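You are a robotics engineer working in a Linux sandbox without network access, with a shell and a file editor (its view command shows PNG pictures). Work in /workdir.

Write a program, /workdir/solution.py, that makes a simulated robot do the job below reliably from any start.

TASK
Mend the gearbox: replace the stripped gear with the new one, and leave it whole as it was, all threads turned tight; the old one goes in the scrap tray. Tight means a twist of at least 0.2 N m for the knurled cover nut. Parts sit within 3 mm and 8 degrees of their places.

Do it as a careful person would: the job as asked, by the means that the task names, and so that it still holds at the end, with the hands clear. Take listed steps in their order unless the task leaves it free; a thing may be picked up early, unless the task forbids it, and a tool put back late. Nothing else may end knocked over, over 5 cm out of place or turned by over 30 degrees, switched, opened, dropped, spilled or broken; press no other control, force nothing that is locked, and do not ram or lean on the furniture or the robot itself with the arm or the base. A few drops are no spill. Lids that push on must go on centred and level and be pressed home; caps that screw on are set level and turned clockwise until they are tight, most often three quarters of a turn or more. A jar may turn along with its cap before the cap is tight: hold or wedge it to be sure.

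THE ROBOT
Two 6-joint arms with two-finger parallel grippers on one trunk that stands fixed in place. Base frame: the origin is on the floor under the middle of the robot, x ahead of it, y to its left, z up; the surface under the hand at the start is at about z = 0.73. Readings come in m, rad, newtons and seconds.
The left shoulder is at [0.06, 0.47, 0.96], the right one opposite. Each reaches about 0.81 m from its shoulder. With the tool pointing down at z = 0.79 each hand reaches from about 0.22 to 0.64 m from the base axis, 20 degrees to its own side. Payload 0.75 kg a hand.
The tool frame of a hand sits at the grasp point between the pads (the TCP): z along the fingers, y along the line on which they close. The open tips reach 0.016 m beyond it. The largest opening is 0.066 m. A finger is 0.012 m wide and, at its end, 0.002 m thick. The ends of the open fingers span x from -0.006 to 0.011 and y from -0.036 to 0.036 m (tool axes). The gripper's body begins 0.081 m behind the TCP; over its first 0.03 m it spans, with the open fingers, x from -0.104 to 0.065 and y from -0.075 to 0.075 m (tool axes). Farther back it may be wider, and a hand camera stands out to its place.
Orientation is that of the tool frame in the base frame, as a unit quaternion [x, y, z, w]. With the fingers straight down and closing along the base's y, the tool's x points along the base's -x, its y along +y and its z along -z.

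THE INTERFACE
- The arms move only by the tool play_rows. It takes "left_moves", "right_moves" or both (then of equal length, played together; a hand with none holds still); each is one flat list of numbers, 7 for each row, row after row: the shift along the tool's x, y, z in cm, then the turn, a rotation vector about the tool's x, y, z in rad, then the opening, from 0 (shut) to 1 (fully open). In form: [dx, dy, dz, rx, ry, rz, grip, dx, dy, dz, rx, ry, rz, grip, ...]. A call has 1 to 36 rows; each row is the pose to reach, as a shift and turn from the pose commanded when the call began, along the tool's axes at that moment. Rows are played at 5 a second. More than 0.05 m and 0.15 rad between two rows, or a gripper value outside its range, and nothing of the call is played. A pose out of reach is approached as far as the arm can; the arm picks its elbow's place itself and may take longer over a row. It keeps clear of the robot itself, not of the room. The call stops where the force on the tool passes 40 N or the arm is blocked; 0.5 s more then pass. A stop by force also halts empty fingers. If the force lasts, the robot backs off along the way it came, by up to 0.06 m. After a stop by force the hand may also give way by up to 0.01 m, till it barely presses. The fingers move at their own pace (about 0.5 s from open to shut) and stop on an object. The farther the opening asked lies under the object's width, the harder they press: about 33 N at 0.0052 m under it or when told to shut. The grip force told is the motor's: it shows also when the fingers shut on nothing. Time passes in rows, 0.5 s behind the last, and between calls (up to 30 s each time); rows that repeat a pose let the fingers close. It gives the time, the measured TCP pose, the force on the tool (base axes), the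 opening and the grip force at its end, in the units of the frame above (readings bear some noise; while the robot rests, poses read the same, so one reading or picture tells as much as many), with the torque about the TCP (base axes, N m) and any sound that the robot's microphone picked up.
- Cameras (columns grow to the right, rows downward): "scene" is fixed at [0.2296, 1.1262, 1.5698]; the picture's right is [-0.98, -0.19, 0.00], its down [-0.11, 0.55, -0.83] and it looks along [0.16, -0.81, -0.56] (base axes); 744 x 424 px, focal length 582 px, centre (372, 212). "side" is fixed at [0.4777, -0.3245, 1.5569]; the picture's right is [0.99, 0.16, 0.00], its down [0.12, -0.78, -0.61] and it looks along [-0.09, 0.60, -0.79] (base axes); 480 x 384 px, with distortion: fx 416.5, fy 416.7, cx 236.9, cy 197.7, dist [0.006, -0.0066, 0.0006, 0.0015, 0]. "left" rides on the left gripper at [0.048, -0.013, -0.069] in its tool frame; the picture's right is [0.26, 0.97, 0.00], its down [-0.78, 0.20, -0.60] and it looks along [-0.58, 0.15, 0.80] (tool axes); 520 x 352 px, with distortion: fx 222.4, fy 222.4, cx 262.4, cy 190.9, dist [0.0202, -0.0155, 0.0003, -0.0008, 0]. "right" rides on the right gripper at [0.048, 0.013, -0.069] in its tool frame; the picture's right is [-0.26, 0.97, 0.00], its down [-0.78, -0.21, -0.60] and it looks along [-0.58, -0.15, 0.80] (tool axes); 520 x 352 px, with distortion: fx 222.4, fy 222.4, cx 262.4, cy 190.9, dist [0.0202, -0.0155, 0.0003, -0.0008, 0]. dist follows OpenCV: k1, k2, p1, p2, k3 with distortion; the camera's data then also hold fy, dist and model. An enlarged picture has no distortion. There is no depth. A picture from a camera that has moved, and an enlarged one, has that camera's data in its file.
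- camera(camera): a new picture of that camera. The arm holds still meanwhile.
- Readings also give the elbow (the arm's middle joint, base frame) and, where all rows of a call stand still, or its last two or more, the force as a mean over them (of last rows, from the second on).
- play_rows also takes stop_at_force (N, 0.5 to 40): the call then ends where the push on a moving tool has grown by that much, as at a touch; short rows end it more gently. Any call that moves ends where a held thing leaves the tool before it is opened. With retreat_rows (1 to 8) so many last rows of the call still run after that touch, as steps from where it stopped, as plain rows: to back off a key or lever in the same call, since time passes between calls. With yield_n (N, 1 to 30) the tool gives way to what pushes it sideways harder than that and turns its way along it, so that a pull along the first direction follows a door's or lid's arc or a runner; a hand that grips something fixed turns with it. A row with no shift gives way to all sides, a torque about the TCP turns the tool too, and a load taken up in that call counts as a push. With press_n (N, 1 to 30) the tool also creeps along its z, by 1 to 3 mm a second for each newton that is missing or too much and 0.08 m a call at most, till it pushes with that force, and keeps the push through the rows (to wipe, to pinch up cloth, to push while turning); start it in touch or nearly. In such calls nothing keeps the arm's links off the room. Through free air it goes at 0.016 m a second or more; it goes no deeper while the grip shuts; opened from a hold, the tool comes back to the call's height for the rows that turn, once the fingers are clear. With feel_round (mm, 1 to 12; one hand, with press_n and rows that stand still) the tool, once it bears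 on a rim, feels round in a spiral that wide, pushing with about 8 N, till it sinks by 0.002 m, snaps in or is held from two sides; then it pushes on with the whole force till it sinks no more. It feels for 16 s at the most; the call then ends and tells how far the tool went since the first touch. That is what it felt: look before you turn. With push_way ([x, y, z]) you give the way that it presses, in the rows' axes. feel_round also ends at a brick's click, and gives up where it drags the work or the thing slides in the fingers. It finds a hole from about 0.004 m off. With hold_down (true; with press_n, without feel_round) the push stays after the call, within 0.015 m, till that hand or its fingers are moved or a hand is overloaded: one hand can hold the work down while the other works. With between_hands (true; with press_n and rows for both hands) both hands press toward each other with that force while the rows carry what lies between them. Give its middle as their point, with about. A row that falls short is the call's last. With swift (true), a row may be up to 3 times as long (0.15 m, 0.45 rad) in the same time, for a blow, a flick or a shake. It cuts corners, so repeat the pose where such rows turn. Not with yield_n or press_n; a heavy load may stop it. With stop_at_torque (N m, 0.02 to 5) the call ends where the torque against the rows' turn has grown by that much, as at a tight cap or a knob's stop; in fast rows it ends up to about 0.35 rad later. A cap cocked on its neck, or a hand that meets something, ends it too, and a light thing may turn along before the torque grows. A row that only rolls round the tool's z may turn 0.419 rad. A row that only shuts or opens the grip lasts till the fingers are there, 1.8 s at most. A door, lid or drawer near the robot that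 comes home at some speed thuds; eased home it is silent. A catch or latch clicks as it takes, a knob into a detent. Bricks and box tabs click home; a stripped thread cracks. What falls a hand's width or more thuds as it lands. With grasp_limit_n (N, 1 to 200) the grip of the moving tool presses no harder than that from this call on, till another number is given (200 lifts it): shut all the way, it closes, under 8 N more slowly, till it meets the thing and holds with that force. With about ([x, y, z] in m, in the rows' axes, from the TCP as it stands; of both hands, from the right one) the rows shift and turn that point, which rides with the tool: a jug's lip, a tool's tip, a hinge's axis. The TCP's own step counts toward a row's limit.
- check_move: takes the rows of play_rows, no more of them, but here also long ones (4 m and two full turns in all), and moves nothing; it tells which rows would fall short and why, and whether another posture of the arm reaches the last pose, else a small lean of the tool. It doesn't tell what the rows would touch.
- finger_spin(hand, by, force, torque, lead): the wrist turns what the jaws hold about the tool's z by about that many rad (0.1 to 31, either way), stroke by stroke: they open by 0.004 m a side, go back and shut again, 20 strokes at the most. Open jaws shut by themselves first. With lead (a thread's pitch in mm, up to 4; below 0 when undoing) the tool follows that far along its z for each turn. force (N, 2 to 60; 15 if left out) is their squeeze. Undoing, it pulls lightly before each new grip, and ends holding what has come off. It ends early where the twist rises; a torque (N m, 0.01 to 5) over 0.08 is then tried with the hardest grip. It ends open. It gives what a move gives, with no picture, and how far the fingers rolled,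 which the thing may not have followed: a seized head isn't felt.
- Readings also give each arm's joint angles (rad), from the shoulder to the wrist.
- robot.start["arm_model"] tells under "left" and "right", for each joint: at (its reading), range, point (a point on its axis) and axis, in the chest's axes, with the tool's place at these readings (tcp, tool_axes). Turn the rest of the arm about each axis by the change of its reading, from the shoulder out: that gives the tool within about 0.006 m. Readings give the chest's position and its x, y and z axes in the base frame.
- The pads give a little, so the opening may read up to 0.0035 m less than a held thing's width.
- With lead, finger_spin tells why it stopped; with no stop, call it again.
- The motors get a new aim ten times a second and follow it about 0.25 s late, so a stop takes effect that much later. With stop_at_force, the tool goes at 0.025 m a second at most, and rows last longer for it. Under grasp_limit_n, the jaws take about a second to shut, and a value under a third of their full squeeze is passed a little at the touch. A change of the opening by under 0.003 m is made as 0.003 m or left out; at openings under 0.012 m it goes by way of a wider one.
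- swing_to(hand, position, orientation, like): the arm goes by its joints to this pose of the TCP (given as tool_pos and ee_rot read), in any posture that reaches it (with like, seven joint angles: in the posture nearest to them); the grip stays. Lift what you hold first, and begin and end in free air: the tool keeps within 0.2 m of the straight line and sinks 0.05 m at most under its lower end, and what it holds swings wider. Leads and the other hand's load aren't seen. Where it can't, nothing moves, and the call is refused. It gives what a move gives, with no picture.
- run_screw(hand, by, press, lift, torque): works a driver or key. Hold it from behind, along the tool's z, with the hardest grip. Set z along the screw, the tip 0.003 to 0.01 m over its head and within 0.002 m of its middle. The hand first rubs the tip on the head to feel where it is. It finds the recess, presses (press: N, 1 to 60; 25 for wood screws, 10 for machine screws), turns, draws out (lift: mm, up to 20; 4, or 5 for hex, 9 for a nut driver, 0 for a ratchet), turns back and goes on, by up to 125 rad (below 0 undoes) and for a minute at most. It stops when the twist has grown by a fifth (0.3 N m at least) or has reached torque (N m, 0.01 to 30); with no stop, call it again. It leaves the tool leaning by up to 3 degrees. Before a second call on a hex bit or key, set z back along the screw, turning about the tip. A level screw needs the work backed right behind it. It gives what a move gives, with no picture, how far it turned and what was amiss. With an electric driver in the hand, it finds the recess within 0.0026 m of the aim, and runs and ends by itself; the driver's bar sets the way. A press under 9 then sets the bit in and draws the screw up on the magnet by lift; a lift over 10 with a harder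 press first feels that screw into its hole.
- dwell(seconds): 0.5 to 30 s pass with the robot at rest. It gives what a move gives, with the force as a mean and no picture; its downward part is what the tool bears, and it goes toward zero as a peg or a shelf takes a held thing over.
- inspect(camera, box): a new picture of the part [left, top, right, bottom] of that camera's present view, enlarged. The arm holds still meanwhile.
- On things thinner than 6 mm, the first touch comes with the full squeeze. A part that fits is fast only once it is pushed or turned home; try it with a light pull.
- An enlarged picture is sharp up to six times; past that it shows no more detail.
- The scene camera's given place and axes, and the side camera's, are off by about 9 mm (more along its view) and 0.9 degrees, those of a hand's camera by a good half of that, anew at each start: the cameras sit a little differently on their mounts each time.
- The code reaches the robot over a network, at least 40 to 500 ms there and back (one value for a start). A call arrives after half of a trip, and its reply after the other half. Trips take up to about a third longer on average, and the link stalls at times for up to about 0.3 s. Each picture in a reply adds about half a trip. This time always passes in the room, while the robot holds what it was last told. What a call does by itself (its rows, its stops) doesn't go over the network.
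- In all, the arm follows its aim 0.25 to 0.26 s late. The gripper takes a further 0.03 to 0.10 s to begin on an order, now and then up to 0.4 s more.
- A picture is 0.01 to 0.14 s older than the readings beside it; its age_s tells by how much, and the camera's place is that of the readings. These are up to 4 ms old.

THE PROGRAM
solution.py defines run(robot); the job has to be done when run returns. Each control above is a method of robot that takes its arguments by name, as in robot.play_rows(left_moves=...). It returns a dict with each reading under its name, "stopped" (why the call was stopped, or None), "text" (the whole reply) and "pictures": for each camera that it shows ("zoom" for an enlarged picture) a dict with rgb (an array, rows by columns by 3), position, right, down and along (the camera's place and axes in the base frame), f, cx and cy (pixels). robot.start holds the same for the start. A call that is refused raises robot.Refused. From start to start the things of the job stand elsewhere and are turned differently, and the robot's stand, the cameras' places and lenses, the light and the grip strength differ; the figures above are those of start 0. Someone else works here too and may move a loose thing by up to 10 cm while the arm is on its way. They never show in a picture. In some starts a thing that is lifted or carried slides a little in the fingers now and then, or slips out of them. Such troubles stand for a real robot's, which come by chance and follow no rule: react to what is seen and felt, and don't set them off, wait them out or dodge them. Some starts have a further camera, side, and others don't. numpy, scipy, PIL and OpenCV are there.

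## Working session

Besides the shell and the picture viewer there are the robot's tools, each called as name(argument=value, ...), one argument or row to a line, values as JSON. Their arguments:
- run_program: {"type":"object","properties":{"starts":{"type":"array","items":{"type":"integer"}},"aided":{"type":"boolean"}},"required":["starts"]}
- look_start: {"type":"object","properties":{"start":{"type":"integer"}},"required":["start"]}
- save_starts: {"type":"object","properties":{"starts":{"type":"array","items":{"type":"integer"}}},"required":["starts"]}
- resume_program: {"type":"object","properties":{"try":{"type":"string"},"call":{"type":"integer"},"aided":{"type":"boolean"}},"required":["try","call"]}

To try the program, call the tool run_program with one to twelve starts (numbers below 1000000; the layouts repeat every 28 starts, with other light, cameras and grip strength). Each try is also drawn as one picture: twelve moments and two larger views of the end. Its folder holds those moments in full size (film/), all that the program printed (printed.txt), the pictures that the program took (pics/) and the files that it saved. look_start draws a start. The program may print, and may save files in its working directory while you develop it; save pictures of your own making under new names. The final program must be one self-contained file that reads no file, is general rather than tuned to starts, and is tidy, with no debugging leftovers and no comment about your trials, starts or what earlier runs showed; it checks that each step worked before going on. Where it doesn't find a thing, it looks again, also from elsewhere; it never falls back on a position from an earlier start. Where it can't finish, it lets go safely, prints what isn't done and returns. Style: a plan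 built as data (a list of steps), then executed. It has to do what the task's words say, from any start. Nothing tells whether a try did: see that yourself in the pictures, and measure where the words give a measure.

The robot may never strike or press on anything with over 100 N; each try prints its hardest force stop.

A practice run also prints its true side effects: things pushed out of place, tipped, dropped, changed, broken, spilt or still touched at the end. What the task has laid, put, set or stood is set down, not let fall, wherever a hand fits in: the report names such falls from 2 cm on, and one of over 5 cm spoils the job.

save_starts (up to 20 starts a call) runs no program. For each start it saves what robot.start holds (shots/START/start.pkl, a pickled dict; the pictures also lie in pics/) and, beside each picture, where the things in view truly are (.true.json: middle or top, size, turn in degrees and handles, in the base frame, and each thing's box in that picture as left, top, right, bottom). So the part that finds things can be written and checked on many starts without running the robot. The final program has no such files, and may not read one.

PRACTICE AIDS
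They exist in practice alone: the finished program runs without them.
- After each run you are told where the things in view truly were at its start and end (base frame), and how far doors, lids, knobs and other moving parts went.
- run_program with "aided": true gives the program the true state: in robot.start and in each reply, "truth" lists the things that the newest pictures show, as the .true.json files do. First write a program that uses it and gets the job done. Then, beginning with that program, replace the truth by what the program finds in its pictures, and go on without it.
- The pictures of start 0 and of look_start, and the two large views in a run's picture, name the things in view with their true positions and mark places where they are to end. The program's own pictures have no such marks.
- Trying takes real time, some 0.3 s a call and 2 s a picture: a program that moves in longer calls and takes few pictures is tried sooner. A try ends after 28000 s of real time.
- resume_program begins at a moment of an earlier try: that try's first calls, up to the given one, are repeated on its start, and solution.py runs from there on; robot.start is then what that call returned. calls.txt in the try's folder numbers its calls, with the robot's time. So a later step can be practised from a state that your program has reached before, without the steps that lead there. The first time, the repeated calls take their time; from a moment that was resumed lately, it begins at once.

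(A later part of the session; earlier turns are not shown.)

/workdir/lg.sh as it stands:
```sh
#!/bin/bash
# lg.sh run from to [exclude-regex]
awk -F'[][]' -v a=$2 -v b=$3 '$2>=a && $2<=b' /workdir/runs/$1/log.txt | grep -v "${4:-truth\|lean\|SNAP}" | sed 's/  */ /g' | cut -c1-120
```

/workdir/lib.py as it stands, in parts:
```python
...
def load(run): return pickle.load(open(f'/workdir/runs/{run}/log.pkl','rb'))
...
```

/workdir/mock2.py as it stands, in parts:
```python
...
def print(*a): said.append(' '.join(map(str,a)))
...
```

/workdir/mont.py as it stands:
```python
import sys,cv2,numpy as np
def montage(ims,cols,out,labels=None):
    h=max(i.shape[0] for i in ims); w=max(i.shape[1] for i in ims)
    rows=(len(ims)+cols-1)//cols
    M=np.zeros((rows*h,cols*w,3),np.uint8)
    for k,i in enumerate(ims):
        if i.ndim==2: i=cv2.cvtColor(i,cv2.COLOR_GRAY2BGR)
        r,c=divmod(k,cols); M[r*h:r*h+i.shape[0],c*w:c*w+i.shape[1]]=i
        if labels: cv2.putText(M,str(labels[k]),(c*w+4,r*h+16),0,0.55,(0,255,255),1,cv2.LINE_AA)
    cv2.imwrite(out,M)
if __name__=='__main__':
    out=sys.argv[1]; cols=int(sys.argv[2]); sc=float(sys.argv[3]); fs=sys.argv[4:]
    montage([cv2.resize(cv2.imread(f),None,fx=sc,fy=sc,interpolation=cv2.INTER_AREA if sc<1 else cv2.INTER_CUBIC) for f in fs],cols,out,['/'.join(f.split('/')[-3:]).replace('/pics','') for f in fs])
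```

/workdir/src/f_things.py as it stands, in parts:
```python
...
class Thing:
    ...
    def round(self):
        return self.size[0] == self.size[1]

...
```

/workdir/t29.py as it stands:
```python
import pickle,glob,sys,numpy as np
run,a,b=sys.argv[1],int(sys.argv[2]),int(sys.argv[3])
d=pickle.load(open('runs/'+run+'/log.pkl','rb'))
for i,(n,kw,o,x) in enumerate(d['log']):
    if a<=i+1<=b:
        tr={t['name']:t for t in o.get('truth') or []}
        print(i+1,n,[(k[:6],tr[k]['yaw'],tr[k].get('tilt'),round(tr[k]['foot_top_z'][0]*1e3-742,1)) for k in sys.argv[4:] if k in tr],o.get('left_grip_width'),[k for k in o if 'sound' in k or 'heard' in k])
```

run_program(
  starts=[90,91,92,93,94,95,96,97,98,99,100,101],
  aided=true,
)

```text
start 90: the program ran to its end; ended at 1102 s after 506 calls; force stops 0; side effects: none; picture: runs/026_start90/film.png
truly, at the start (base frame, m): gearbox housing middle [0.425, 0.091, 0.783], turned -70.0 degrees; gear cover middle [0.425, 0.091, 0.81], turned -70.0 degrees; motor pinion middle [0.413, 0.125, 0.792], turned -70.0 degrees; new gear middle [0.332, -0.033, 0.755], turned -90.0 degrees; output gear middle [0.438, 0.058, 0.792], turned -70.0 degrees; knurled cover nut middle [0.425, 0.091, 0.821], turned -70.0 degrees; stripped gear middle [0.425, 0.091, 0.792], turned -70.0 degrees; scrap top [0.388, -0.137, 0.746], turned -90.0 degrees; scrap tray middle [0.388, -0.137, 0.753], turned -90.0 degrees; grey project board middle [0.376, 0.113, 0.736], turned -90.0 degrees; gearbox leaflet middle [0.727, 0.06, 0.863], turned -98.0 degrees
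truly, at the end (base frame, m): gearbox housing middle [0.426, 0.091, 0.783], turned -71.0 degrees; gear cover middle [0.426, 0.091, 0.81], turned -71.0 degrees; motor pinion middle [0.414, 0.125, 0.792], turned -70.0 degrees; new gear middle [0.426, 0.091, 0.792], turned -177.0 degrees; output gear middle [0.438, 0.057, 0.792], turned -61.0 degrees; knurled cover nut middle [0.426, 0.091, 0.821], turned 150.0 degrees; stripped gear middle [0.392, -0.139, 0.759], turned -51.0 degrees; scrap top [0.389, -0.137, 0.746], turned -89.0 degrees; servo horn pack middle [0.42, 0.62, 0.738], turned -12.0 degrees; red plug middle [0.534, -0.56, 0.735], turned 90.0 degrees; scrap tray middle [0.389, -0.137, 0.753], turned -89.0 degrees; brown mailer right inner wall middle [0.347, 0.716, 0.731], turned to 0.0 degrees (shut 90.0, open 0.0); yellow plug middle [0.526, -0.616, 0.735], turned 90.0 degrees
truly, parts that move: brown mailer right inner wall turns from 90 (shut) to 0 (open) degrees: 0 at the start, 0 to 0 on the way, 0 at the end; brown mailer right wall top turns from 90 (shut) to 0 (open) degrees: 0 at the start, 0 to 0 on the way, 0 at the end
[506] The gearbox is mended.

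start 91: the program ran to its end; ended at 1107 s after 528 calls; force stops 0; side effects: none; picture: runs/026_start91/film.png
truly, at the start (base frame, m): gearbox housing middle [0.411, 0.13, 0.783], turned -114.0 degrees; gear cover middle [0.411, 0.13, 0.81], turned -114.0 degrees; motor pinion middle [0.426, 0.163, 0.792], turned -114.0 degrees; new gear middle [0.487, -0.017, 0.755], turned -66.0 degrees; output gear middle [0.396, 0.098, 0.792], turned -114.0 degrees; knurled cover nut middle [0.411, 0.13, 0.821], turned -114.0 degrees; stripped gear middle [0.411, 0.13, 0.792], turned -114.0 degrees; scrap top [0.475, -0.131, 0.746], turned -93.0 degrees; grey project board middle [0.478, 0.119, 0.736], turned -93.0 degrees; scrap tray middle [0.475, -0.131, 0.753], turned -93.0 degrees; gearbox leaflet middle [0.796, 0.218, 0.863], turned -85.0 degrees
truly, at the end (base frame, m): gearbox housing middle [0.412, 0.13, 0.783], turned -114.0 degrees; gear cover middle [0.412, 0.129, 0.81], turned -114.0 degrees; motor pinion middle [0.427, 0.162, 0.792], turned -114.0 degrees; new gear middle [0.412, 0.13, 0.792], turned -55.0 degrees; output gear middle [0.397, 0.097, 0.792], turned -144.0 degrees; knurled cover nut middle [0.412, 0.13, 0.821], turned -91.0 degrees; stripped gear middle [0.477, -0.131, 0.759], turned 74.0 degrees; scrap top [0.475, -0.131, 0.746], turned -93.0 degrees; servo horn pack middle [0.52, 0.62, 0.738], turned -12.0 degrees
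truly, parts that move: brown mailer right inner wall turns from 90 (shut) to 0 (open) degrees: 0 at the start, 0 to 0 on the way, 0 at the end; brown mailer right wall top turns from 90 (shut) to 0 (open) degrees: 0 at the start, 0 to 0 on the way, 0 at the end
[528] The gearbox is mended.

start 92: the program ran to its end; ended at 695 s after 318 calls; force stops 0; side effects: none; picture: runs/026_start92/film.png
truly, at the start (base frame, m): gearbox housing middle [0.334, 0.003, 0.783], turned -84.0 degrees; gear cover middle [0.334, 0.003, 0.81], turned -84.0 degrees; motor pinion middle [0.33, 0.039, 0.792], turned -84.0 degrees; new gear middle [0.422, -0.123, 0.755], turned -111.0 degrees; output gear middle [0.337, -0.033, 0.792], turned -84.0 degrees; knurled cover nut middle [0.334, 0.003, 0.821], turned -84.0 degrees; stripped gear middle [0.334, 0.003, 0.792], turned -84.0 degrees; scrap top [0.389, -0.254, 0.746], turned -92.0 degrees; scrap tray middle [0.389, -0.254, 0.753], turned -92.0 degrees; grey project board middle [0.388, -0.004, 0.736], turned -92.0 degrees; gearbox leaflet middle [0.74, -0.006, 0.863], turned -86.0 degrees
truly, at the end (base frame, m): gearbox housing middle [0.335, 0.003, 0.783], turned -84.0 degrees; gear cover middle [0.459, 0.18, 0.746], turned -3.0 degrees; motor pinion middle [0.331, 0.039, 0.792], turned -84.0 degrees; new gear middle [0.335, 0.003, 0.792], turned -145.0 degrees; output gear middle [0.338, -0.033, 0.792], turned -71.0 degrees; knurled cover nut middle [0.385, 0.261, 0.749], turned -63.0 degrees; stripped gear middle [0.388, -0.255, 0.759], turned -55.0 degrees; scrap top [0.389, -0.254, 0.746], turned -92.0 degrees; servo horn pack middle [0.42, 0.47, 0.738], turned -12.0 degrees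; brown mailer right inner wall middle [0.347, 0.566, 0.731], turned to 0.0 degrees (shut 90.0, open 0.0); scrap tray middle [0.389, -0.254, 0.753], turned -92.0 degrees; brown mailer right wall top middle [0.347, 0.6, 0.731], turned to 0.0 degrees (shut 90.0, open 0.0); brown mailer right outer wall middle [0.347, 0.635, 0.731], turned to -0.0 degrees (shut 90.0, open 0.0); brown mailer right front ear middle [0.26, 0.645, 0.731], turned to -0.0 degrees (shut 90.0, open 0.0); boxed gyro board middle [0.5, 0.535, 0.738], turned -96.0 degrees; brown mailer right back ear middle [0.433, 0.645, 0.731], turned to 0.0 degrees (shut 90.0, open 0.0)
truly, parts that move: brown mailer right inner wall turns from 90 (shut) to 0 (open) degrees: 0 at the start, 0 to 0 on the way, 0 at the end; brown mailer right wall top turns from 90 (shut) to 0 (open) degrees: 0 at the start, 0 to 0 on the way, 0 at the end; brown mailer right outer wall turns from 90 (shut) to 0 (open) degrees: -0 at the start, -0 to -0 on the way, -0 at the end; brown mailer right front ear turns from 90 (shut) to 0 (open) degrees: -0 at the start, -0 to -0 on the way, -0 at the end; brown mailer right back ear turns from 90 (shut) to 0 (open) degrees: 0 at the start, 0 to 0 on the way, 0 at the end
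[312] Trouble: the cover is not where it was
[316] Trouble: no hand can bring the cover to its place
[316] Trouble: no hand can bring the cover to its place
[316] Trouble: no hand can bring the cover to its place
[316] Trouble: no hand can bring the cover to its place
[316] Trouble: no hand can bring the cover to its place
[316] Trouble: no hand can bring the cover to its place
[316] Trouble: no hand can bring the cover to its place
[316] Gave up (no hand can bring the cover to its place). Not done: fit the cover; fit the nut; turn the nut tight

start 93: the program ran to its end; ended at 1062 s after 756 calls; force stops 0; side effects: none; picture: runs/026_start93/film.png
truly, at the start (base frame, m): gearbox housing middle [0.382, 0.111, 0.783], turned -44.0 degrees; gear cover middle [0.382, 0.111, 0.81], turned -44.0 degrees; motor pinion middle [0.356, 0.136, 0.792], turned -44.0 degrees; new gear middle [0.365, -0.045, 0.755], turned 47.0 degrees; output gear middle [0.408, 0.086, 0.792], turned -44.0 degrees; knurled cover nut middle [0.382, 0.111, 0.821], turned -44.0 degrees; stripped gear middle [0.382, 0.111, 0.792], turned -44.0 degrees; scrap top [0.431, -0.168, 0.746], turned -90.0 degrees; scrap tray middle [0.431, -0.168, 0.753], turned -90.0 degrees; grey project board middle [0.423, 0.082, 0.736], turned -90.0 degrees
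truly, at the end (base frame, m): gearbox housing middle [0.382, 0.112, 0.783], turned -43.0 degrees; gear cover middle [0.505, 0.256, 0.746], turned 91.0 degrees; motor pinion middle [0.356, 0.136, 0.792], turned -43.0 degrees; new gear middle [0.365, -0.045, 0.755], turned 47.0 degrees; output gear middle [0.409, 0.087, 0.792], turned -43.0 degrees; knurled cover nut middle [0.422, 0.338, 0.749], turned 15.0 degrees; stripped gear middle [0.382, 0.112, 0.792], turned -43.0 degrees; scrap top [0.431, -0.168, 0.746], turned -90.0 degrees; servo horn pack middle [0.47, 0.57, 0.738], turned -12.0 degrees; brown mailer right inner wall middle [0.397, 0.666, 0.731], turned to 0.0 degrees (shut 90.0, open 0.0); scrap tray middle [0.431, -0.168, 0.753], turned -90.0 degrees; brown mailer right wall top middle [0.397, 0.7, 0.731], turned to 0.0 degrees (shut 90.0, open 0.0)
truly, parts that move: brown mailer right inner wall turns from 90 (shut) to 0 (open) degrees: 0 at the start, 0 to 0 on the way, 0 at the end; brown mailer right wall top turns from 90 (shut) to 0 (open) degrees: 0 at the start, 0 to 0 on the way, 0 at the end; brown mailer right outer wall turns from 90 (shut) to 0 (open) degrees: -0 at the start, -0 to -0 on the way, -0 at the end; brown mailer right back ear turns from 90 (shut) to 0 (open) degrees: 0 at the start, 0 to 0 on the way, 0 at the end
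[167] Trouble: the output gear is not where it was
[250] Trouble: not found: output gear
[334] Trouble: not found: output gear
[419] Trouble: not found: output gear
[502] Trouble: not found: output gear
[586] Trouble: not found: output gear
[670] Trouble: not found: output gear
[754] Trouble: not found: output gear
[754] Gave up (not found: output gear). Not done: lay the output gear aside; put the stripped gear in the scrap tray

start 94: the program ran to its end; ended at 1176 s after 520 calls; force stops 0; side effects: none; picture: runs/026_start94/film.png
truly, at the start (base frame, m): gearbox housing middle [0.41, 0.145, 0.783], turned -133.0 degrees; gear cover middle [0.41, 0.145, 0.81], turned -133.0 degrees; motor pinion middle [0.435, 0.171, 0.792], turned -133.0 degrees; new gear middle [0.312, -0.027, 0.755], turned 74.0 degrees; output gear middle [0.386, 0.118, 0.792], turned -133.0 degrees; knurled cover nut middle [0.41, 0.145, 0.821], turned -133.0 degrees; stripped gear middle [0.41, 0.145, 0.792], turned -133.0 degrees; scrap top [0.321, -0.122, 0.746], turned -93.0 degrees; scrap tray middle [0.321, -0.122, 0.753], turned -93.0 degrees; grey project board middle [0.345, 0.092, 0.736], turned -93.0 degrees; servo horn pack middle [0.37, 0.62, 0.738], turned -12.0 degrees; gearbox leaflet middle [0.684, 0.161, 0.863], turned -99.0 degrees; boxed gyro board middle [0.45, 0.685, 0.738], turned -96.0 degrees
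truly, at the end (base frame, m): gearbox housing middle [0.412, 0.144, 0.783], turned -133.0 degrees; gear cover middle [0.412, 0.143, 0.81], turned -133.0 degrees; motor pinion middle [0.436, 0.17, 0.792], turned -132.0 degrees; new gear middle [0.411, 0.143, 0.792], turned 76.0 degrees; output gear middle [0.387, 0.117, 0.792], turned -162.0 degrees; knurled cover nut middle [0.412, 0.144, 0.821], turned -141.0 degrees; stripped gear middle [0.329, -0.12, 0.759], turned -54.0 degrees; scrap top [0.322, -0.122, 0.746], turned -93.0 degrees; servo horn pack middle [0.37, 0.62, 0.738], turned -12.0 degrees; red plug middle [0.484, -0.56, 0.735], turned 90.0 degrees; yellow plug middle [0.476, -0.616, 0.735], turned 90.0 degrees; scrap tray middle [0.322, -0.122, 0.753], turned -93.0 degrees; brown mailer right inner wall middle [0.297, 0.716, 0.731], turned to 0.0 degrees (shut 90.0, open 0.0); blue plug middle [0.467, -0.672, 0.735], turned 90.0 degrees; boxed gyro board middle [0.45, 0.685, 0.738], turned -96.0 degrees
truly, parts that move: brown mailer right inner wall turns from 90 (shut) to 0 (open) degrees: 0 at the start, 0 to 0 on the way, 0 at the end; brown mailer right wall top turns from 90 (shut) to 0 (open) degrees: 0 at the start, 0 to 0 on the way, 0 at the end
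[520] The gearbox is mended.

start 95: the program ran to its end; ended at 1207 s after 545 calls; force stops 0; side effects: none; picture: runs/026_start95/film.png
truly, at the start (base frame, m): gearbox housing middle [0.353, 0.141, 0.783], turned -133.0 degrees; gear cover middle [0.353, 0.141, 0.81], turned -133.0 degrees; motor pinion middle [0.377, 0.168, 0.792], turned -133.0 degrees; new gear middle [0.35, 0.012, 0.755], turned -140.0 degrees; output gear middle [0.329, 0.115, 0.792], turned -133.0 degrees; knurled cover nut middle [0.353, 0.141, 0.821], turned -133.0 degrees; stripped gear middle [0.353, 0.141, 0.792], turned -133.0 degrees; scrap top [0.332, -0.15, 0.746], turned -89.0 degrees; scrap tray middle [0.332, -0.15, 0.753], turned -89.0 degrees; grey project board middle [0.317, 0.1, 0.736], turned -89.0 degrees; servo horn pack middle [0.37, 0.57, 0.738], turned -12.0 degrees; gearbox leaflet middle [0.639, 0.128, 0.863], turned -93.0 degrees; boxed gyro board middle [0.45, 0.635, 0.738], turned -96.0 degrees
truly, at the end (base frame, m): gearbox housing middle [0.353, 0.141, 0.783], turned -134.0 degrees; gear cover middle [0.353, 0.141, 0.81], turned -134.0 degrees; motor pinion middle [0.378, 0.167, 0.792], turned -132.0 degrees; new gear middle [0.353, 0.141, 0.792], turned 107.0 degrees; output gear middle [0.328, 0.115, 0.792], turned -120.0 degrees; knurled cover nut middle [0.353, 0.141, 0.821], turned -175.0 degrees; stripped gear middle [0.331, -0.147, 0.759], turned 159.0 degrees; scrap top [0.332, -0.15, 0.746], turned -89.0 degrees; servo horn pack middle [0.37, 0.57, 0.738], turned -12.0 degrees; brown mailer right inner wall middle [0.297, 0.666, 0.731], turned to 0.0 degrees (shut 90.0, open 0.0); scrap tray middle [0.332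, -0.15, 0.753], turned -89.0 degrees; boxed gyro board middle [0.45, 0.635, 0.738], turned -96.0 degrees; red plug middle [0.484, -0.61, 0.735], turned 90.0 degrees; brown mailer right wall top middle [0.297, 0.7, 0.731], turned to 0.0 degrees (shut 90.0, open 0.0); brown mailer right outer wall middle [0.297, 0.735, 0.731], turned to -0.0 degrees (shut 90.0, open 0.0); yellow plug middle [0.476, -0.666, 0.735], turned 90.0 degrees
truly, parts that move: brown mailer right inner wall turns from 90 (shut) to 0 (open) degrees: 0 at the start, 0 to 0 on the way, 0 at the end; brown mailer right wall top turns from 90 (shut) to 0 (open) degrees: 0 at the start, 0 to 0 on the way, 0 at the end; brown mailer right outer wall turns from 90 (shut) to 0 (open) degrees: -0 at the start, -0 to -0 on the way, -0 at the end; brown mailer right back ear turns from 90 (shut) to 0 (open) degrees: 0 at the start, 0 to 0 on the way, 0 at the end
[261] Trouble: the left hand stopped: stopped in row 8 (left hand): the held thing left the tool; the commanded pose
[545] The gearbox is mended.

start 96: the program ran to its end; ended at 960 s after 545 calls; force stops 0; side effects: none; picture: runs/026_start96/film.png
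truly, at the start (base frame, m): gearbox housing middle [0.329, 0.242, 0.783], turned -86.0 degrees; gear cover middle [0.329, 0.242, 0.81], turned -86.0 degrees; motor pinion middle [0.327, 0.278, 0.792], turned -86.0 degrees; new gear middle [0.322, 0.055, 0.755], turned -55.0 degrees; output gear middle [0.332, 0.206, 0.792], turned -86.0 degrees; knurled cover nut middle [0.329, 0.242, 0.821], turned -86.0 degrees; stripped gear middle [0.329, 0.242, 0.792], turned -86.0 degrees; scrap top [0.355, -0.079, 0.746], turned -90.0 degrees; scrap tray middle [0.355, -0.079, 0.753], turned -90.0 degrees; grey project board middle [0.343, 0.171, 0.736], turned -90.0 degrees; servo horn pack middle [0.37, 0.62, 0.738], turned -12.0 degrees; gearbox leaflet middle [0.641, 0.075, 0.863], turned -93.0 degrees; boxed gyro board middle [0.45, 0.685, 0.738], turned -96.0 degrees; brown mailer right inner wall middle [0.297, 0.716, 0.731], turned to 0.0 degrees (shut 90.0, open 0.0); brown mailer right wall top middle [0.297, 0.75, 0.731], turned to 0.0 degrees (shut 90.0, open 0.0); brown mailer right outer wall middle [0.297, 0.785, 0.731], turned to -0.0 degrees (shut 90.0, open 0.0)
truly, at the end (base frame, m): gearbox housing middle [0.33, 0.241, 0.783], turned -125.0 degrees; gear cover middle [0.33, 0.24, 0.81], turned -125.0 degrees; motor pinion middle [0.35, 0.27, 0.792], turned -125.0 degrees; new gear middle [0.33, 0.241, 0.792], turned -79.0 degrees; output gear middle [0.309, 0.211, 0.792], turned -104.0 degrees; knurled cover nut middle [0.33, 0.241, 0.821], turned -106.0 degrees; stripped gear middle [0.352, -0.082, 0.759], turned 33.0 degrees; scrap top [0.355, -0.079, 0.746], turned -90.0 degrees; servo horn pack middle [0.37, 0.62, 0.738], turned -12.0 degrees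; red plug middle [0.484, -0.56, 0.735], turned 90.0 degrees; grey project board middle [0.344, 0.171, 0.736], turned -90.0 degrees; yellow plug middle [0.476, -0.616, 0.735], turned 90.0 degrees; brown mailer right inner wall middle [0.297, 0.716, 0.731], turned to 0.0 degrees (shut 90.0, open 0.0); boxed gyro board middle [0.45, 0.685, 0.738], turned -96.0 degrees; blue plug middle [0.468, -0.672, 0.735], turned 90.0 degrees
truly, parts that move: brown mailer right inner wall turns from 90 (shut) to 0 (open) degrees: 0 at the start, 0 to 0 on the way, 0 at the end; brown mailer right wall top turns from 90 (shut) to 0 (open) degrees: 0 at the start, 0 to 0 on the way, 0 at the end; brown mailer right outer wall turns from 90 (shut) to 0 (open) degrees: -0 at the start, -0 to -0 on the way, -0 at the end; brown mailer right back ear turns from 90 (shut) to 0 (open) degrees: 0 at the start, 0 to 0 on the way, 0 at the end; brown mailer right lid wing turns from 90 (shut) to 0 (open) degrees: 0 at the start, 0 to 0 on the way, 0 at the end; brown mailer right front ear turns from 90 (shut) to 0 (open) degrees: -0 at the start, -0 to -0 on the way, -0 at the end
[493] Trouble: the housing is not where it was
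[545] The gearbox is mended.

start 97: the program ran to its end; ended at 1077 s after 571 calls; force stops 0; side effects: none; picture: runs/026_start97/film.png
truly, at the start (base frame, m): gearbox housing middle [0.477, 0.078, 0.783], turned -135.0 degrees; gear cover middle [0.477, 0.078, 0.81], turned -135.0 degrees; motor pinion middle [0.502, 0.104, 0.792], turned -135.0 degrees; new gear middle [0.49, -0.046, 0.755], turned 99.0 degrees; output gear middle [0.452, 0.052, 0.792], turned -135.0 degrees; knurled cover nut middle [0.477, 0.078, 0.821], turned -135.0 degrees; stripped gear middle [0.477, 0.078, 0.792], turned -135.0 degrees; scrap top [0.46, -0.164, 0.746], turned -89.0 degrees; grey project board middle [0.446, 0.086, 0.736], turned -89.0 degrees; scrap tray middle [0.46, -0.164, 0.753], turned -89.0 degrees
truly, at the end (base frame, m): gearbox housing middle [0.477, 0.077, 0.783], turned -135.0 degrees; gear cover middle [0.478, 0.077, 0.81], turned -135.0 degrees; motor pinion middle [0.503, 0.103, 0.792], turned -135.0 degrees; new gear middle [0.477, 0.077, 0.792], turned 152.0 degrees; output gear middle [0.452, 0.052, 0.792], turned -113.0 degrees; knurled cover nut middle [0.477, 0.077, 0.821], turned 178.0 degrees; stripped gear middle [0.46, -0.168, 0.759], turned 39.0 degrees; scrap top [0.46, -0.164, 0.746], turned -89.0 degrees; servo horn pack middle [0.47, 0.57, 0.738], turned -12.0 degrees; brown mailer right inner wall middle [0.397, 0.666, 0.731], turned to 0.0 degrees (shut 90.0, open 0.0); scrap tray middle [0.46, -0.164, 0.753], turned -89.0 degrees; brown mailer right wall top middle [0.397, 0.7, 0.731], turned to 0.0 degrees (shut 90.0, open 0.0)
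truly, parts that move: brown mailer right inner wall turns from 90 (shut) to 0 (open) degrees: 0 at the start, 0 to 0 on the way, 0 at the end; brown mailer right wall top turns from 90 (shut) to 0 (open) degrees: 0 at the start, 0 to 0 on the way, 0 at the end; brown mailer right outer wall turns from 90 (shut) to 0 (open) degrees: -0 at the start, -0 to -0 on the way, -0 at the end; brown mailer right back ear turns from 90 (shut) to 0 (open) degrees: 0 at the start, 0 to 0 on the way, 0 at the end
[571] The gearbox is mended.

start 98: the program ran to its end; ended at 1205 s after 688 calls; force stops 0; side effects: none; picture: runs/026_start98/film.png
truly, at the start (base frame, m): gearbox housing middle [0.34, 0.108, 0.783], turned -65.0 degrees; gear cover middle [0.34, 0.108, 0.81], turned -65.0 degrees; motor pinion middle [0.325, 0.141, 0.792], turned -65.0 degrees; new gear middle [0.456, 0.108, 0.755], turned 137.0 degrees; output gear middle [0.355, 0.076, 0.792], turned -65.0 degrees; knurled cover nut middle [0.34, 0.108, 0.821], turned -65.0 degrees; stripped gear middle [0.34, 0.108, 0.792], turned -65.0 degrees; scrap top [0.364, -0.131, 0.746], turned -101.0 degrees; scrap tray middle [0.364, -0.131, 0.753], turned -101.0 degrees; grey project board middle [0.401, 0.11, 0.736], turned -90.0 degrees
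truly, at the end (base frame, m): gearbox housing middle [0.341, 0.109, 0.783], turned -64.0 degrees; gear cover middle [0.376, 0.362, 0.746], turned 1.0 degrees; motor pinion middle [0.325, 0.141, 0.792], turned -64.0 degrees; new gear middle [0.391, 0.132, 0.77], turned -55.0 degrees; output gear middle [0.356, 0.282, 0.755], turned -127.0 degrees; knurled cover nut middle [0.435, 0.26, 0.749], turned -44.0 degrees; stripped gear middle [0.367, -0.125, 0.759], turned -93.0 degrees; scrap top [0.365, -0.131, 0.746], turned -101.0 degrees; servo horn pack middle [0.42, 0.57, 0.738], turned -12.0 degrees; brown mailer right inner wall middle [0.347, 0.666, 0.731], turned to 0.0 degrees (shut 90.0, open 0.0); scrap tray middle [0.365, -0.131, 0.753], turned -101.0 degrees; brown mailer right wall top middle [0.347, 0.7, 0.731], turned to 0.0 degrees (shut 90.0, open 0.0); boxed gyro board middle [0.5, 0.635, 0.738], turned -96.0 degrees; red plug middle [0.534, -0.61, 0.735], turned 90.0 degrees
truly, parts that move: brown mailer right inner wall turns from 90 (shut) to 0 (open) degrees: 0 at the start, 0 to 0 on the way, 0 at the end; brown mailer right wall top turns from 90 (shut) to 0 (open) degrees: 0 at the start, 0 to 0 on the way, 0 at the end; brown mailer right outer wall turns from 90 (shut) to 0 (open) degrees: -0 at the start, -0 to -0 on the way, -0 at the end; brown mailer right back ear turns from 90 (shut) to 0 (open) degrees: 0 at the start, 0 to 0 on the way, 0 at the end; brown mailer right front ear turns from 90 (shut) to 0 (open) degrees: -0 at the start, -0 to -0 on the way, -0 at the end
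[194] Trouble: the left hand stopped: stopped in row 7 (left hand): the held thing left the tool; the commanded pose
[280] Trouble: the left hand stopped: stopped in row 7 (left hand): the held thing left the tool; the commanded pose
[305] Trouble: the left hand stopped: stopped in row 7 (left hand): the held thing left the tool; the commanded pose
[371] Trouble: not found: new gear
[434] Trouble: not found: new gear
[497] Trouble: not found: new gear
[560] Trouble: not found: new gear
[623] Trouble: not found: new gear
[686] Trouble: not found: new gear
[686] Gave up (not found: new gear). Not done: fit the new gear; fit the output gear; fit the cover; fit the nut; tu

start 99: the program ran to its end; ended at 1023 s after 540 calls; force stops 0; side effects: none; picture: runs/026_start99/film.png
truly, at the start (base frame, m): gearbox housing middle [0.418, 0.322, 0.783], turned -38.0 degrees; gear cover middle [0.418, 0.322, 0.81], turned -38.0 degrees; motor pinion middle [0.389, 0.344, 0.792], turned -38.0 degrees; new gear middle [0.472, 0.061, 0.755], turned 117.0 degrees; output gear middle [0.446, 0.3, 0.792], turned -38.0 degrees; knurled cover nut middle [0.418, 0.322, 0.821], turned -38.0 degrees; stripped gear middle [0.418, 0.322, 0.792], turned -38.0 degrees; scrap top [0.447, -0.044, 0.746], turned -88.0 degrees; scrap tray middle [0.447, -0.044, 0.753], turned -88.0 degrees; grey project board middle [0.428, 0.205, 0.736], turned -88.0 degrees; servo horn pack middle [0.47, 0.62, 0.738], turned -12.0 degrees
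truly, at the end (base frame, m): gearbox housing middle [0.419, 0.323, 0.783], turned -37.0 degrees; gear cover middle [0.418, 0.323, 0.81], turned -37.0 degrees; motor pinion middle [0.39, 0.344, 0.792], turned -37.0 degrees; new gear middle [0.419, 0.323, 0.792], turned -126.0 degrees; output gear middle [0.447, 0.301, 0.792], turned -7.0 degrees; knurled cover nut middle [0.419, 0.323, 0.821], turned -4.0 degrees; stripped gear middle [0.45, -0.043, 0.759], turned -141.0 degrees; scrap top [0.448, -0.044, 0.746], turned -88.0 degrees; grey project board middle [0.429, 0.205, 0.736], turned -88.0 degrees; servo horn pack middle [0.47, 0.62, 0.738], turned -12.0 degrees
truly, parts that move: brown mailer right inner wall turns from 90 (shut) to 0 (open) degrees: 0 at the start, 0 to 0 on the way, 0 at the end; brown mailer right wall top turns from 90 (shut) to 0 (open) degrees: 0 at the start, 0 to 0 on the way, 0 at the end; brown mailer right outer wall turns from 90 (shut) to 0 (open) degrees: -0 at the start, -0 to -0 on the way, -0 at the end; brown mailer right back ear turns from 90 (shut) to 0 (open) degrees: 0 at the start, 0 to 0 on the way, 0 at the end; brown mailer right lid wing turns from 90 (shut) to 0 (open) degrees: 0 at the start, 0 to 0 on the way, 0 at the end
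[540] The gearbox is mended.

start 100: the program ran to its end; ended at 895 s after 484 calls; force stops 0; side effects: none; picture: runs/026_start100/film.png
truly, at the start (base frame, m): gearbox housing middle [0.357, -0.054, 0.783], turned -140.0 degrees; gear cover middle [0.357, -0.054, 0.81], turned -140.0 degrees; motor pinion middle [0.385, -0.031, 0.792], turned -140.0 degrees; new gear middle [0.438, -0.209, 0.755], turned 12.0 degrees; output gear middle [0.33, -0.078, 0.792], turned -140.0 degrees; knurled cover nut middle [0.357, -0.054, 0.821], turned -140.0 degrees; stripped gear middle [0.357, -0.054, 0.792], turned -140.0 degrees; scrap top [0.411, -0.317, 0.746], turned -91.0 degrees; grey project board middle [0.406, -0.067, 0.736], turned -91.0 degrees; scrap tray middle [0.411, -0.317, 0.753], turned -91.0 degrees; gearbox leaflet middle [0.721, 0.046, 0.863], turned -100.0 degrees
truly, at the end (base frame, m): gearbox housing middle [0.356, -0.053, 0.783], turned -138.0 degrees; gear cover middle [0.355, -0.052, 0.81], turned 42.0 degrees; motor pinion middle [0.382, -0.029, 0.792], turned -138.0 degrees; new gear middle [0.356, -0.053, 0.792], turned 118.0 degrees; output gear middle [0.329, -0.077, 0.792], turned -130.0 degrees; knurled cover nut middle [0.356, -0.053, 0.821], turned -102.0 degrees; stripped gear middle [0.416, -0.309, 0.759], turned 127.0 degrees; scrap top [0.411, -0.317, 0.746], turned -91.0 degrees; servo horn pack middle [0.42, 0.47, 0.738], turned -12.0 degrees; scrap tray middle [0.411, -0.317, 0.753], turned -91.0 degrees; brown mailer right inner wall middle [0.347, 0.566, 0.731], turned to 0.0 degrees (shut 90.0, open 0.0); brown mailer right wall top middle [0.347, 0.6, 0.731], turned to 0.0 degrees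 (shut 90.0, open 0.0); brown mailer right outer wall middle [0.347, 0.635, 0.731], turned to -0.0 degrees (shut 90.0, open 0.0); brown mailer right front ear middle [0.26, 0.645, 0.731], turned to -0.0 degrees (shut 90.0, open 0.0); boxed gyro board middle [0.5, 0.535, 0.738], turned -96.0 degrees; brown mailer right back ear middle [0.434, 0.645, 0.731], turned to 0.0 degrees (shut 90.0, open 0.0)
truly, parts that move: brown mailer right inner wall turns from 90 (shut) to 0 (open) degrees: 0 at the start, 0 to 0 on the way, 0 at the end; brown mailer right wall top turns from 90 (shut) to 0 (open) degrees: 0 at the start, 0 to 0 on the way, 0 at the end; brown mailer right outer wall turns from 90 (shut) to 0 (open) degrees: -0 at the start, -0 to -0 on the way, -0 at the end; brown mailer right front ear turns from 90 (shut) to 0 (open) degrees: -0 at the start, -0 to -0 on the way, -0 at the end; brown mailer right back ear turns from 90 (shut) to 0 (open) degrees: 0 at the start, 0 to 0 on the way, 0 at the end
[161] Trouble: the right hand stopped: stopped in row 17 (right hand): the held thing left the tool; the commanded p
[484] The gearbox is mended.

start 101: the program ran to its end; ended at 1080 s after 511 calls; force stops 0; side effects: none; picture: runs/026_start101/film.png
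truly, at the start (base frame, m): gearbox housing middle [0.449, 0.092, 0.783], turned -121.0 degrees; gear cover middle [0.449, 0.092, 0.81], turned -121.0 degrees; motor pinion middle [0.467, 0.123, 0.792], turned -121.0 degrees; new gear middle [0.354, -0.044, 0.755], turned -86.0 degrees; output gear middle [0.43, 0.061, 0.792], turned -121.0 degrees; knurled cover nut middle [0.449, 0.092, 0.821], turned -121.0 degrees; stripped gear middle [0.449, 0.092, 0.792], turned -121.0 degrees; scrap top [0.416, -0.145, 0.746], turned -86.0 degrees; scrap tray middle [0.416, -0.145, 0.753], turned -86.0 degrees; grey project board middle [0.388, 0.104, 0.736], turned -86.0 degrees; gearbox leaflet middle [0.744, -0.041, 0.863], turned -103.0 degrees
truly, at the end (base frame, m): gearbox housing middle [0.448, 0.092, 0.783], turned -122.0 degrees; gear cover middle [0.448, 0.092, 0.81], turned -122.0 degrees; motor pinion middle [0.467, 0.122, 0.792], turned -120.0 degrees; new gear middle [0.448, 0.092, 0.792], turned -108.0 degrees; output gear middle [0.429, 0.061, 0.792], turned -145.0 degrees; knurled cover nut middle [0.448, 0.092, 0.821], turned 50.0 degrees; stripped gear middle [0.416, -0.147, 0.759], turned 71.0 degrees; scrap top [0.417, -0.145, 0.746], turned -86.0 degrees; servo horn pack middle [0.42, 0.52, 0.738], turned -12.0 degrees; brown mailer right inner wall middle [0.347, 0.616, 0.731], turned to 0.0 degrees (shut 90.0, open 0.0); brown mailer right wall top middle [0.347, 0.65, 0.731], turned to 0.0 degrees (shut 90.0, open 0.0); boxed gyro board middle [0.5, 0.585, 0.738], turned -96.0 degrees; brown mailer right outer wall middle [0.347, 0.685, 0.731], turned to -0.0 degrees (shut 90.0, open 0.0); brown mailer right front ear middle [0.26, 0.695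, 0.731], turned to -0.0 degrees (shut 90.0, open 0.0); scrap tray middle [0.417, -0.145, 0.753], turned -86.0 degrees; brown mailer right back ear middle [0.434, 0.695, 0.731], turned to 0.0 degrees (shut 90.0, open 0.0)
truly, parts that move: brown mailer right inner wall turns from 90 (shut) to 0 (open) degrees: 0 at the start, 0 to 0 on the way, 0 at the end; brown mailer right wall top turns from 90 (shut) to 0 (open) degrees: 0 at the start, 0 to 0 on the way, 0 at the end; brown mailer right outer wall turns from 90 (shut) to 0 (open) degrees: -0 at the start, -0 to -0 on the way, -0 at the end; brown mailer right front ear turns from 90 (shut) to 0 (open) degrees: -0 at the start, -0 to -0 on the way, -0 at the end; brown mailer right back ear turns from 90 (shut) to 0 (open) degrees: 0 at the start, 0 to 0 on the way, 0 at the end; brown mailer right lid wing turns from 90 (shut) to 0 (open) degrees: 0 at the start, 0 to 0 on the way, 0 at the end
[511] The gearbox is mended.
```

```bash
cd /workdir && ./lg.sh 026_start93 156 176 | grep -v "settled" | head -24; python3 mont.py v/a.png 2 0.8 runs/026_start93/fit_167_output.jpg $(ls runs/026_start93/fit_17*_output.jpg | head -1); echo; ./lg.sh 026_start96 470 500 | head -50
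```

```text
[159] fit cover q=0.89 [505.4 254.6 743.4] yaw -90.3 tilt 0.4
[159] ==== step 6 lay the output gear aside t None
[159] GRASP output gear left [354.8 132.9 814.4] yaw 45.8 tilt 0.0
[163] fit housing q=0.76 [381.6 108.9 740.9] yaw 135.7 tilt 0.3
[167] fit output gear q=0.23 [355.5 134.5 778.5] yaw 128.7 tilt 0.0
[167] PRINT Trouble: the output gear is not where it was
[170] fit housing q=0.71 [382.1 109. 741.9] yaw 135.8 tilt 0.0
[171] fit output gear q=0.21 [355.9 134.6 778.7] yaw 132.2 tilt 0.9
[174] fit wide q=0.00 [0. 0. 0.] yaw 0.0 tilt 0.0
[175] fit output gear q=0.13 [255.2 117.9 739.6] yaw 6.1 tilt 0.1
[176] fit output gear q=0.13 [272.7 132.2 743. ] yaw -1.5 tilt 0.0

[472] fit nut q=0.92 [330.1 243.1 814.1] yaw 173.1 tilt 0.2
[473] twist 0.045 tz 0.05 roll 0.58 gap 37.4
[474] twist 0.045 tz -0.07 roll 0.53 gap 37.4
[475] twist 0.045 tz 0.01 roll 0.48 gap 37.4
[476] twist 0.045 tz -0.03 roll 0.43 gap 37.4
[479] settled [ 0.7 -0.5 0.6]
[480] closed 24.5 at [ 5.8 0.3 22.6] tiltxy [-0.1 0.1]
[481] twist 0.045 tz 0.11 roll 0.41 gap 24.5
[482] twist 0.045 tz 0.01 roll 0.36 gap 24.1
[483] twist 0.045 tz 0.15 roll 0.33 gap 24.1
[484] twist 0.045 tz 0.21 roll 0.29 gap 24.1
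[485] twist 0.045 tz 0.3 roll 0.26 gap 24.1
[486] twist 0.045 tz 0.31 roll 0.21 gap 24.1
[487] twist 0.045 tz 0.43 roll 0.17 gap 24.1
[487] felt -0.01 [0.12 0.02 0.16 0.22 0.31 0.32 0.44]
[493] fit housing q=0.13 [334.8 214.5 742.8] yaw -95.7 tilt 0.2
[493] PRINT Trouble: the housing is not where it was
[495] fit wide q=0.00 [0. 0. 0.] yaw 0.0 tilt 0.0
[496] fit housing q=0.73 [324.4 241.9 741.3] yaw 56.3 tilt 1.0
[498] fit housing q=0.74 [330.3 242.6 741.7] yaw -122.6 tilt 0.5
```

View /workdir/v/a.png

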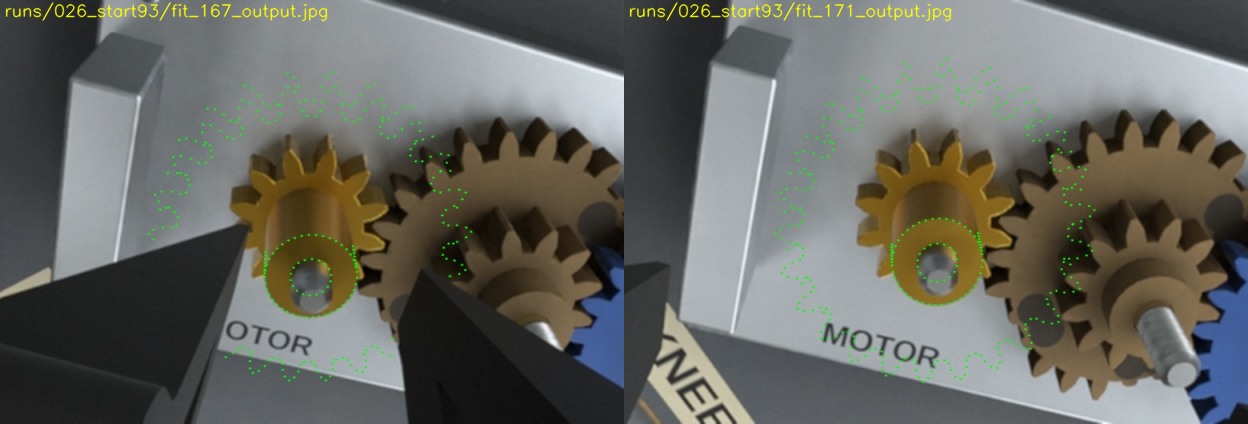

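```bash
cd /workdir && ./lg.sh 026_start93 0 16 | head -24; python3 mont.py v/a.png 2 0.8 $(ls runs/026_start93/fit_0[01]*_wide.jpg runs/026_start93/fit_00*_housing.jpg | head -4); python3 t29.py 026_start96 425 492 'gearbox housing' 'knurled cover nut' | awk '{k=$5 $9; if (k!=last) print; last=k}' | cut -c1-110; ./lg.sh 026_start96 430 472 | grep -v "settled\|0.045"
```

```text
[0] ==== step 0 check the left camera t 0
[1] fit fingers q=0.95 [-2.5 6.8 8.9] yaw -0.1 tilt 0.0
[2] fit fingers q=0.95 [-0.1 0. 0.3] yaw 0.0 tilt 0.1
[2] ==== step 1 check the right camera t None
[3] fit fingers q=0.97 [ 1. -3.4 -6. ] yaw -0.6 tilt 0.2
[4] fit fingers q=0.97 [-0. -0. 0.] yaw -0.1 tilt 0.0
[4] ==== step 2 find the things t None
[7] fit wide q=0.00 [0. 0. 0.] yaw 0.0 tilt 0.0
[8] fit housing q=0.78 [390.2 112.5 744.8] yaw 137.7 tilt 1.2
[9] fit scrap tray q=0.73 [ 439.7 -166.9 742.3] yaw 90.4 tilt 0.1
[10] fit new gear q=0.81 [371.5 -44.3 742. ] yaw 10.4 tilt 0.1
[12] fit housing q=0.70 [382.5 109.8 740.2] yaw 137.3 tilt 0.5
[14] fit housing q=0.80 [386.5 114.8 741.1] yaw 137.5 tilt 0.6
[16] fit housing q=0.80 [383.5 105.1 742.9] yaw 135.4 tilt 0.6
425 inspect [('gearbo', -86.0, 0, 0.0), ('knurle', 100.0, 0, 72.0)] None []
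[431] closed 24.8 at [ 3. 0.2 22.5] tiltxy [ 0. -0.2]
[437] felt 0.04 [-0.01 -0. -0.01 -0. -0.01 -0. ]
[440] fit nut q=0.92 [329.6 244.4 814.5] yaw 177.4 tilt 0.2
[442] closed 24.5 at [ 0.7 -0. 21.7] tiltxy [0.1 0. ]
[443] !! {'stopped': 'stopped in row 36 (left hand): the torque grew by the amount asked; the commanded pose is now the 
[443] twist 5.1 tz -0.06 roll 0.03 gap 24.1
[446] fit nut q=0.92 [330.2 244. 814.1] yaw 172.6 tilt 0.2
[451] closed 24.5 at [ 3.3 -0. 23. ] tiltxy [-0.7 -0. ]
[469] felt -0.01 [0.11 0.31 0.14 0.13 0.2 0.32 0.1 0.26 0.09 0.19 0.2 0.34 0.08 0.28 0.04 0.04 0.1 0.15]
[472] fit nut q=0.92 [330.1 243.1 814.1] yaw 173.1 tilt 0.2
```

View /workdir/v/a.png

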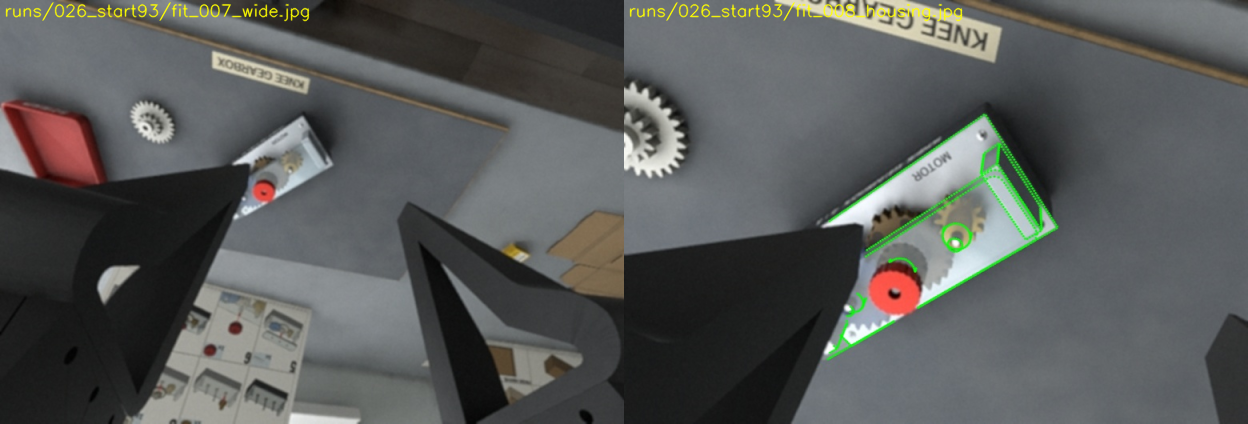

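```bash
cd /workdir && python3 mont.py v/a.png 3 0.5 runs/026_start96/fit_440_nut.jpg runs/026_start96/fit_446_nut.jpg runs/026_start96/fit_472_nut.jpg; python3 - <<'EOF'
import pickle,numpy as np
d=pickle.load(open('/workdir/runs/026_start96/log.pkl','rb'))
for i in list(range(446,470))+list(range(476,488)):
    n,kw,o,x=d['log'][i]
    if n=='play_rows': print(i+1,np.round(np.array(o['left_tool_pos'])*1e3,1),o['left_force'],o['left_ft_torque'][2],o['left_joint angles'][6],o['left_grip_width'],o['left_grip_force'])
EOF
```

```text
447 [333.  243.4 836.9] [3.9, -3.2, -3.7] 0.08 0.588 0.0371 0.1
448 [333.3 243.1 837.3] [5.5, -3.4, -4.4] -0.02 0.536 0.0371 0.1
449 [332.8 243.5 837.4] [-0.4, 0.1, -5.2] -0.02 0.496 0.0371 0.2
450 [333.  243.3 837.5] [3.3, -1.9, -4.3] -0.07 0.447 0.0371 0.0
451 [333.  243.5 837.6] [0.8, -0.5, -2.6] 0.0 0.447 0.0245 33.2
452 [333.4 243.4 837.6] [1.6, -0.2, 0.1] 0.1 0.443 0.0245 33.3
453 [334.  243.4 837.9] [1.1, -0.9, -0.8] 0.3 0.41 0.0245 33.3
454 [333.4 243.  837.6] [0.1, -0.9, -5.2] 0.13 0.344 0.0245 32.7
455 [334.  242.6 837.9] [3.7, -2.6, -2.1] 0.12 0.298 0.0245 32.7
456 [333.9 242.5 838. ] [2.2, -1.7, -2.8] 0.19 0.26 0.0245 32.7
457 [333.9 242.5 838. ] [1.7, -2.7, -1.4] 0.31 0.223 0.0245 33.0
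458 [333.5 242.1 838. ] [1.0, -1.6, -4.0] 0.09 0.147 0.0245 32.7
459 [333.3 242.1 838.1] [-0.5, 0.1, -1.5] 0.25 0.124 0.0245 32.6
460 [332.9 241.7 838.1] [-1.4, -0.2, -3.7] 0.08 0.054 0.0245 32.9
461 [332.8 241.7 838.1] [2.6, -1.8, -2.9] 0.18 0.026 0.0245 32.8
462 [332.6 241.4 837.9] [1.9, -1.1, -2.3] 0.19 -0.014 0.0245 33.2
463 [332.5 241.2 838. ] [0.2, -2.9, -3.3] 0.33 -0.045 0.0245 32.5
464 [332.2 240.8 838.3] [2.2, -2.3, -4.7] 0.07 -0.127 0.0245 33.1
465 [332.1 240.7 838.3] [-2.1, 0.0, -2.3] 0.27 -0.154 0.0245 33.7
466 [331.7 240.5 838.3] [-0.4, 0.0, -4.4] 0.03 -0.225 0.0245 32.6
467 [331.4 240.5 838.1] [-1.0, 0.2, -3.8] 0.03 -0.265 0.0245 32.9
468 [331.2 240.4 838.1] [-1.5, 0.1, -3.0] 0.09 -0.312 0.0245 32.7
469 [331.1 240.4 838.2] [-1.3, 0.7, -3.0] 0.14 -0.353 0.0245 33.2
470 [331.3 240.4 838.4] [0.0, -0.9, -5.1] 0.02 -0.361 0.0374 0.0
477 [337.5 240.5 843.6] [-1.5, 1.5, -1.8] -0.02 0.459 0.0374 0.0
478 [335.7 241.4 836.9] [-2.3, 1.5, -2.1] 0.02 0.436 0.0374 0.0
479 [335.5 241.6 837.1] [-3.0, 1.3, -2.2] -0.04 0.442 0.0374 0.1
480 [335.5 241.6 837.1] [1.8, -1.2, 2.5] -0.01 0.442 0.0245 33.2
481 [335.8 241.4 837.1] [-1.3, 1.7, 4.0] 0.11 0.415 0.0245 33.3
482 [336.2 240.9 837.1] [0.3, 0.7, 2.9] 0.01 0.361 0.0241 33.0
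483 [335.9 240.9 837. ] [-4.7, 3.1, -0.3] 0.15 0.332 0.0241 33.4
484 [336.1 240.6 837. ] [-0.8, 0.7, 2.0] 0.21 0.29 0.0241 32.9
485 [336.  240.4 837. ] [-2.1, 1.5, -0.4] 0.3 0.257 0.0241 32.3
486 [336.  240.3 837.3] [-2.7, 1.3, 0.9] 0.31 0.211 0.0241 32.8
487 [335.8 240.  837.3] [-1.6, 1.3, -0.5] 0.43 0.168 0.0241 33.1
488 [335.8 240.  837.3] [-0.3, 0.4, -0.5] -0.04 0.127 0.0371 0.1
```

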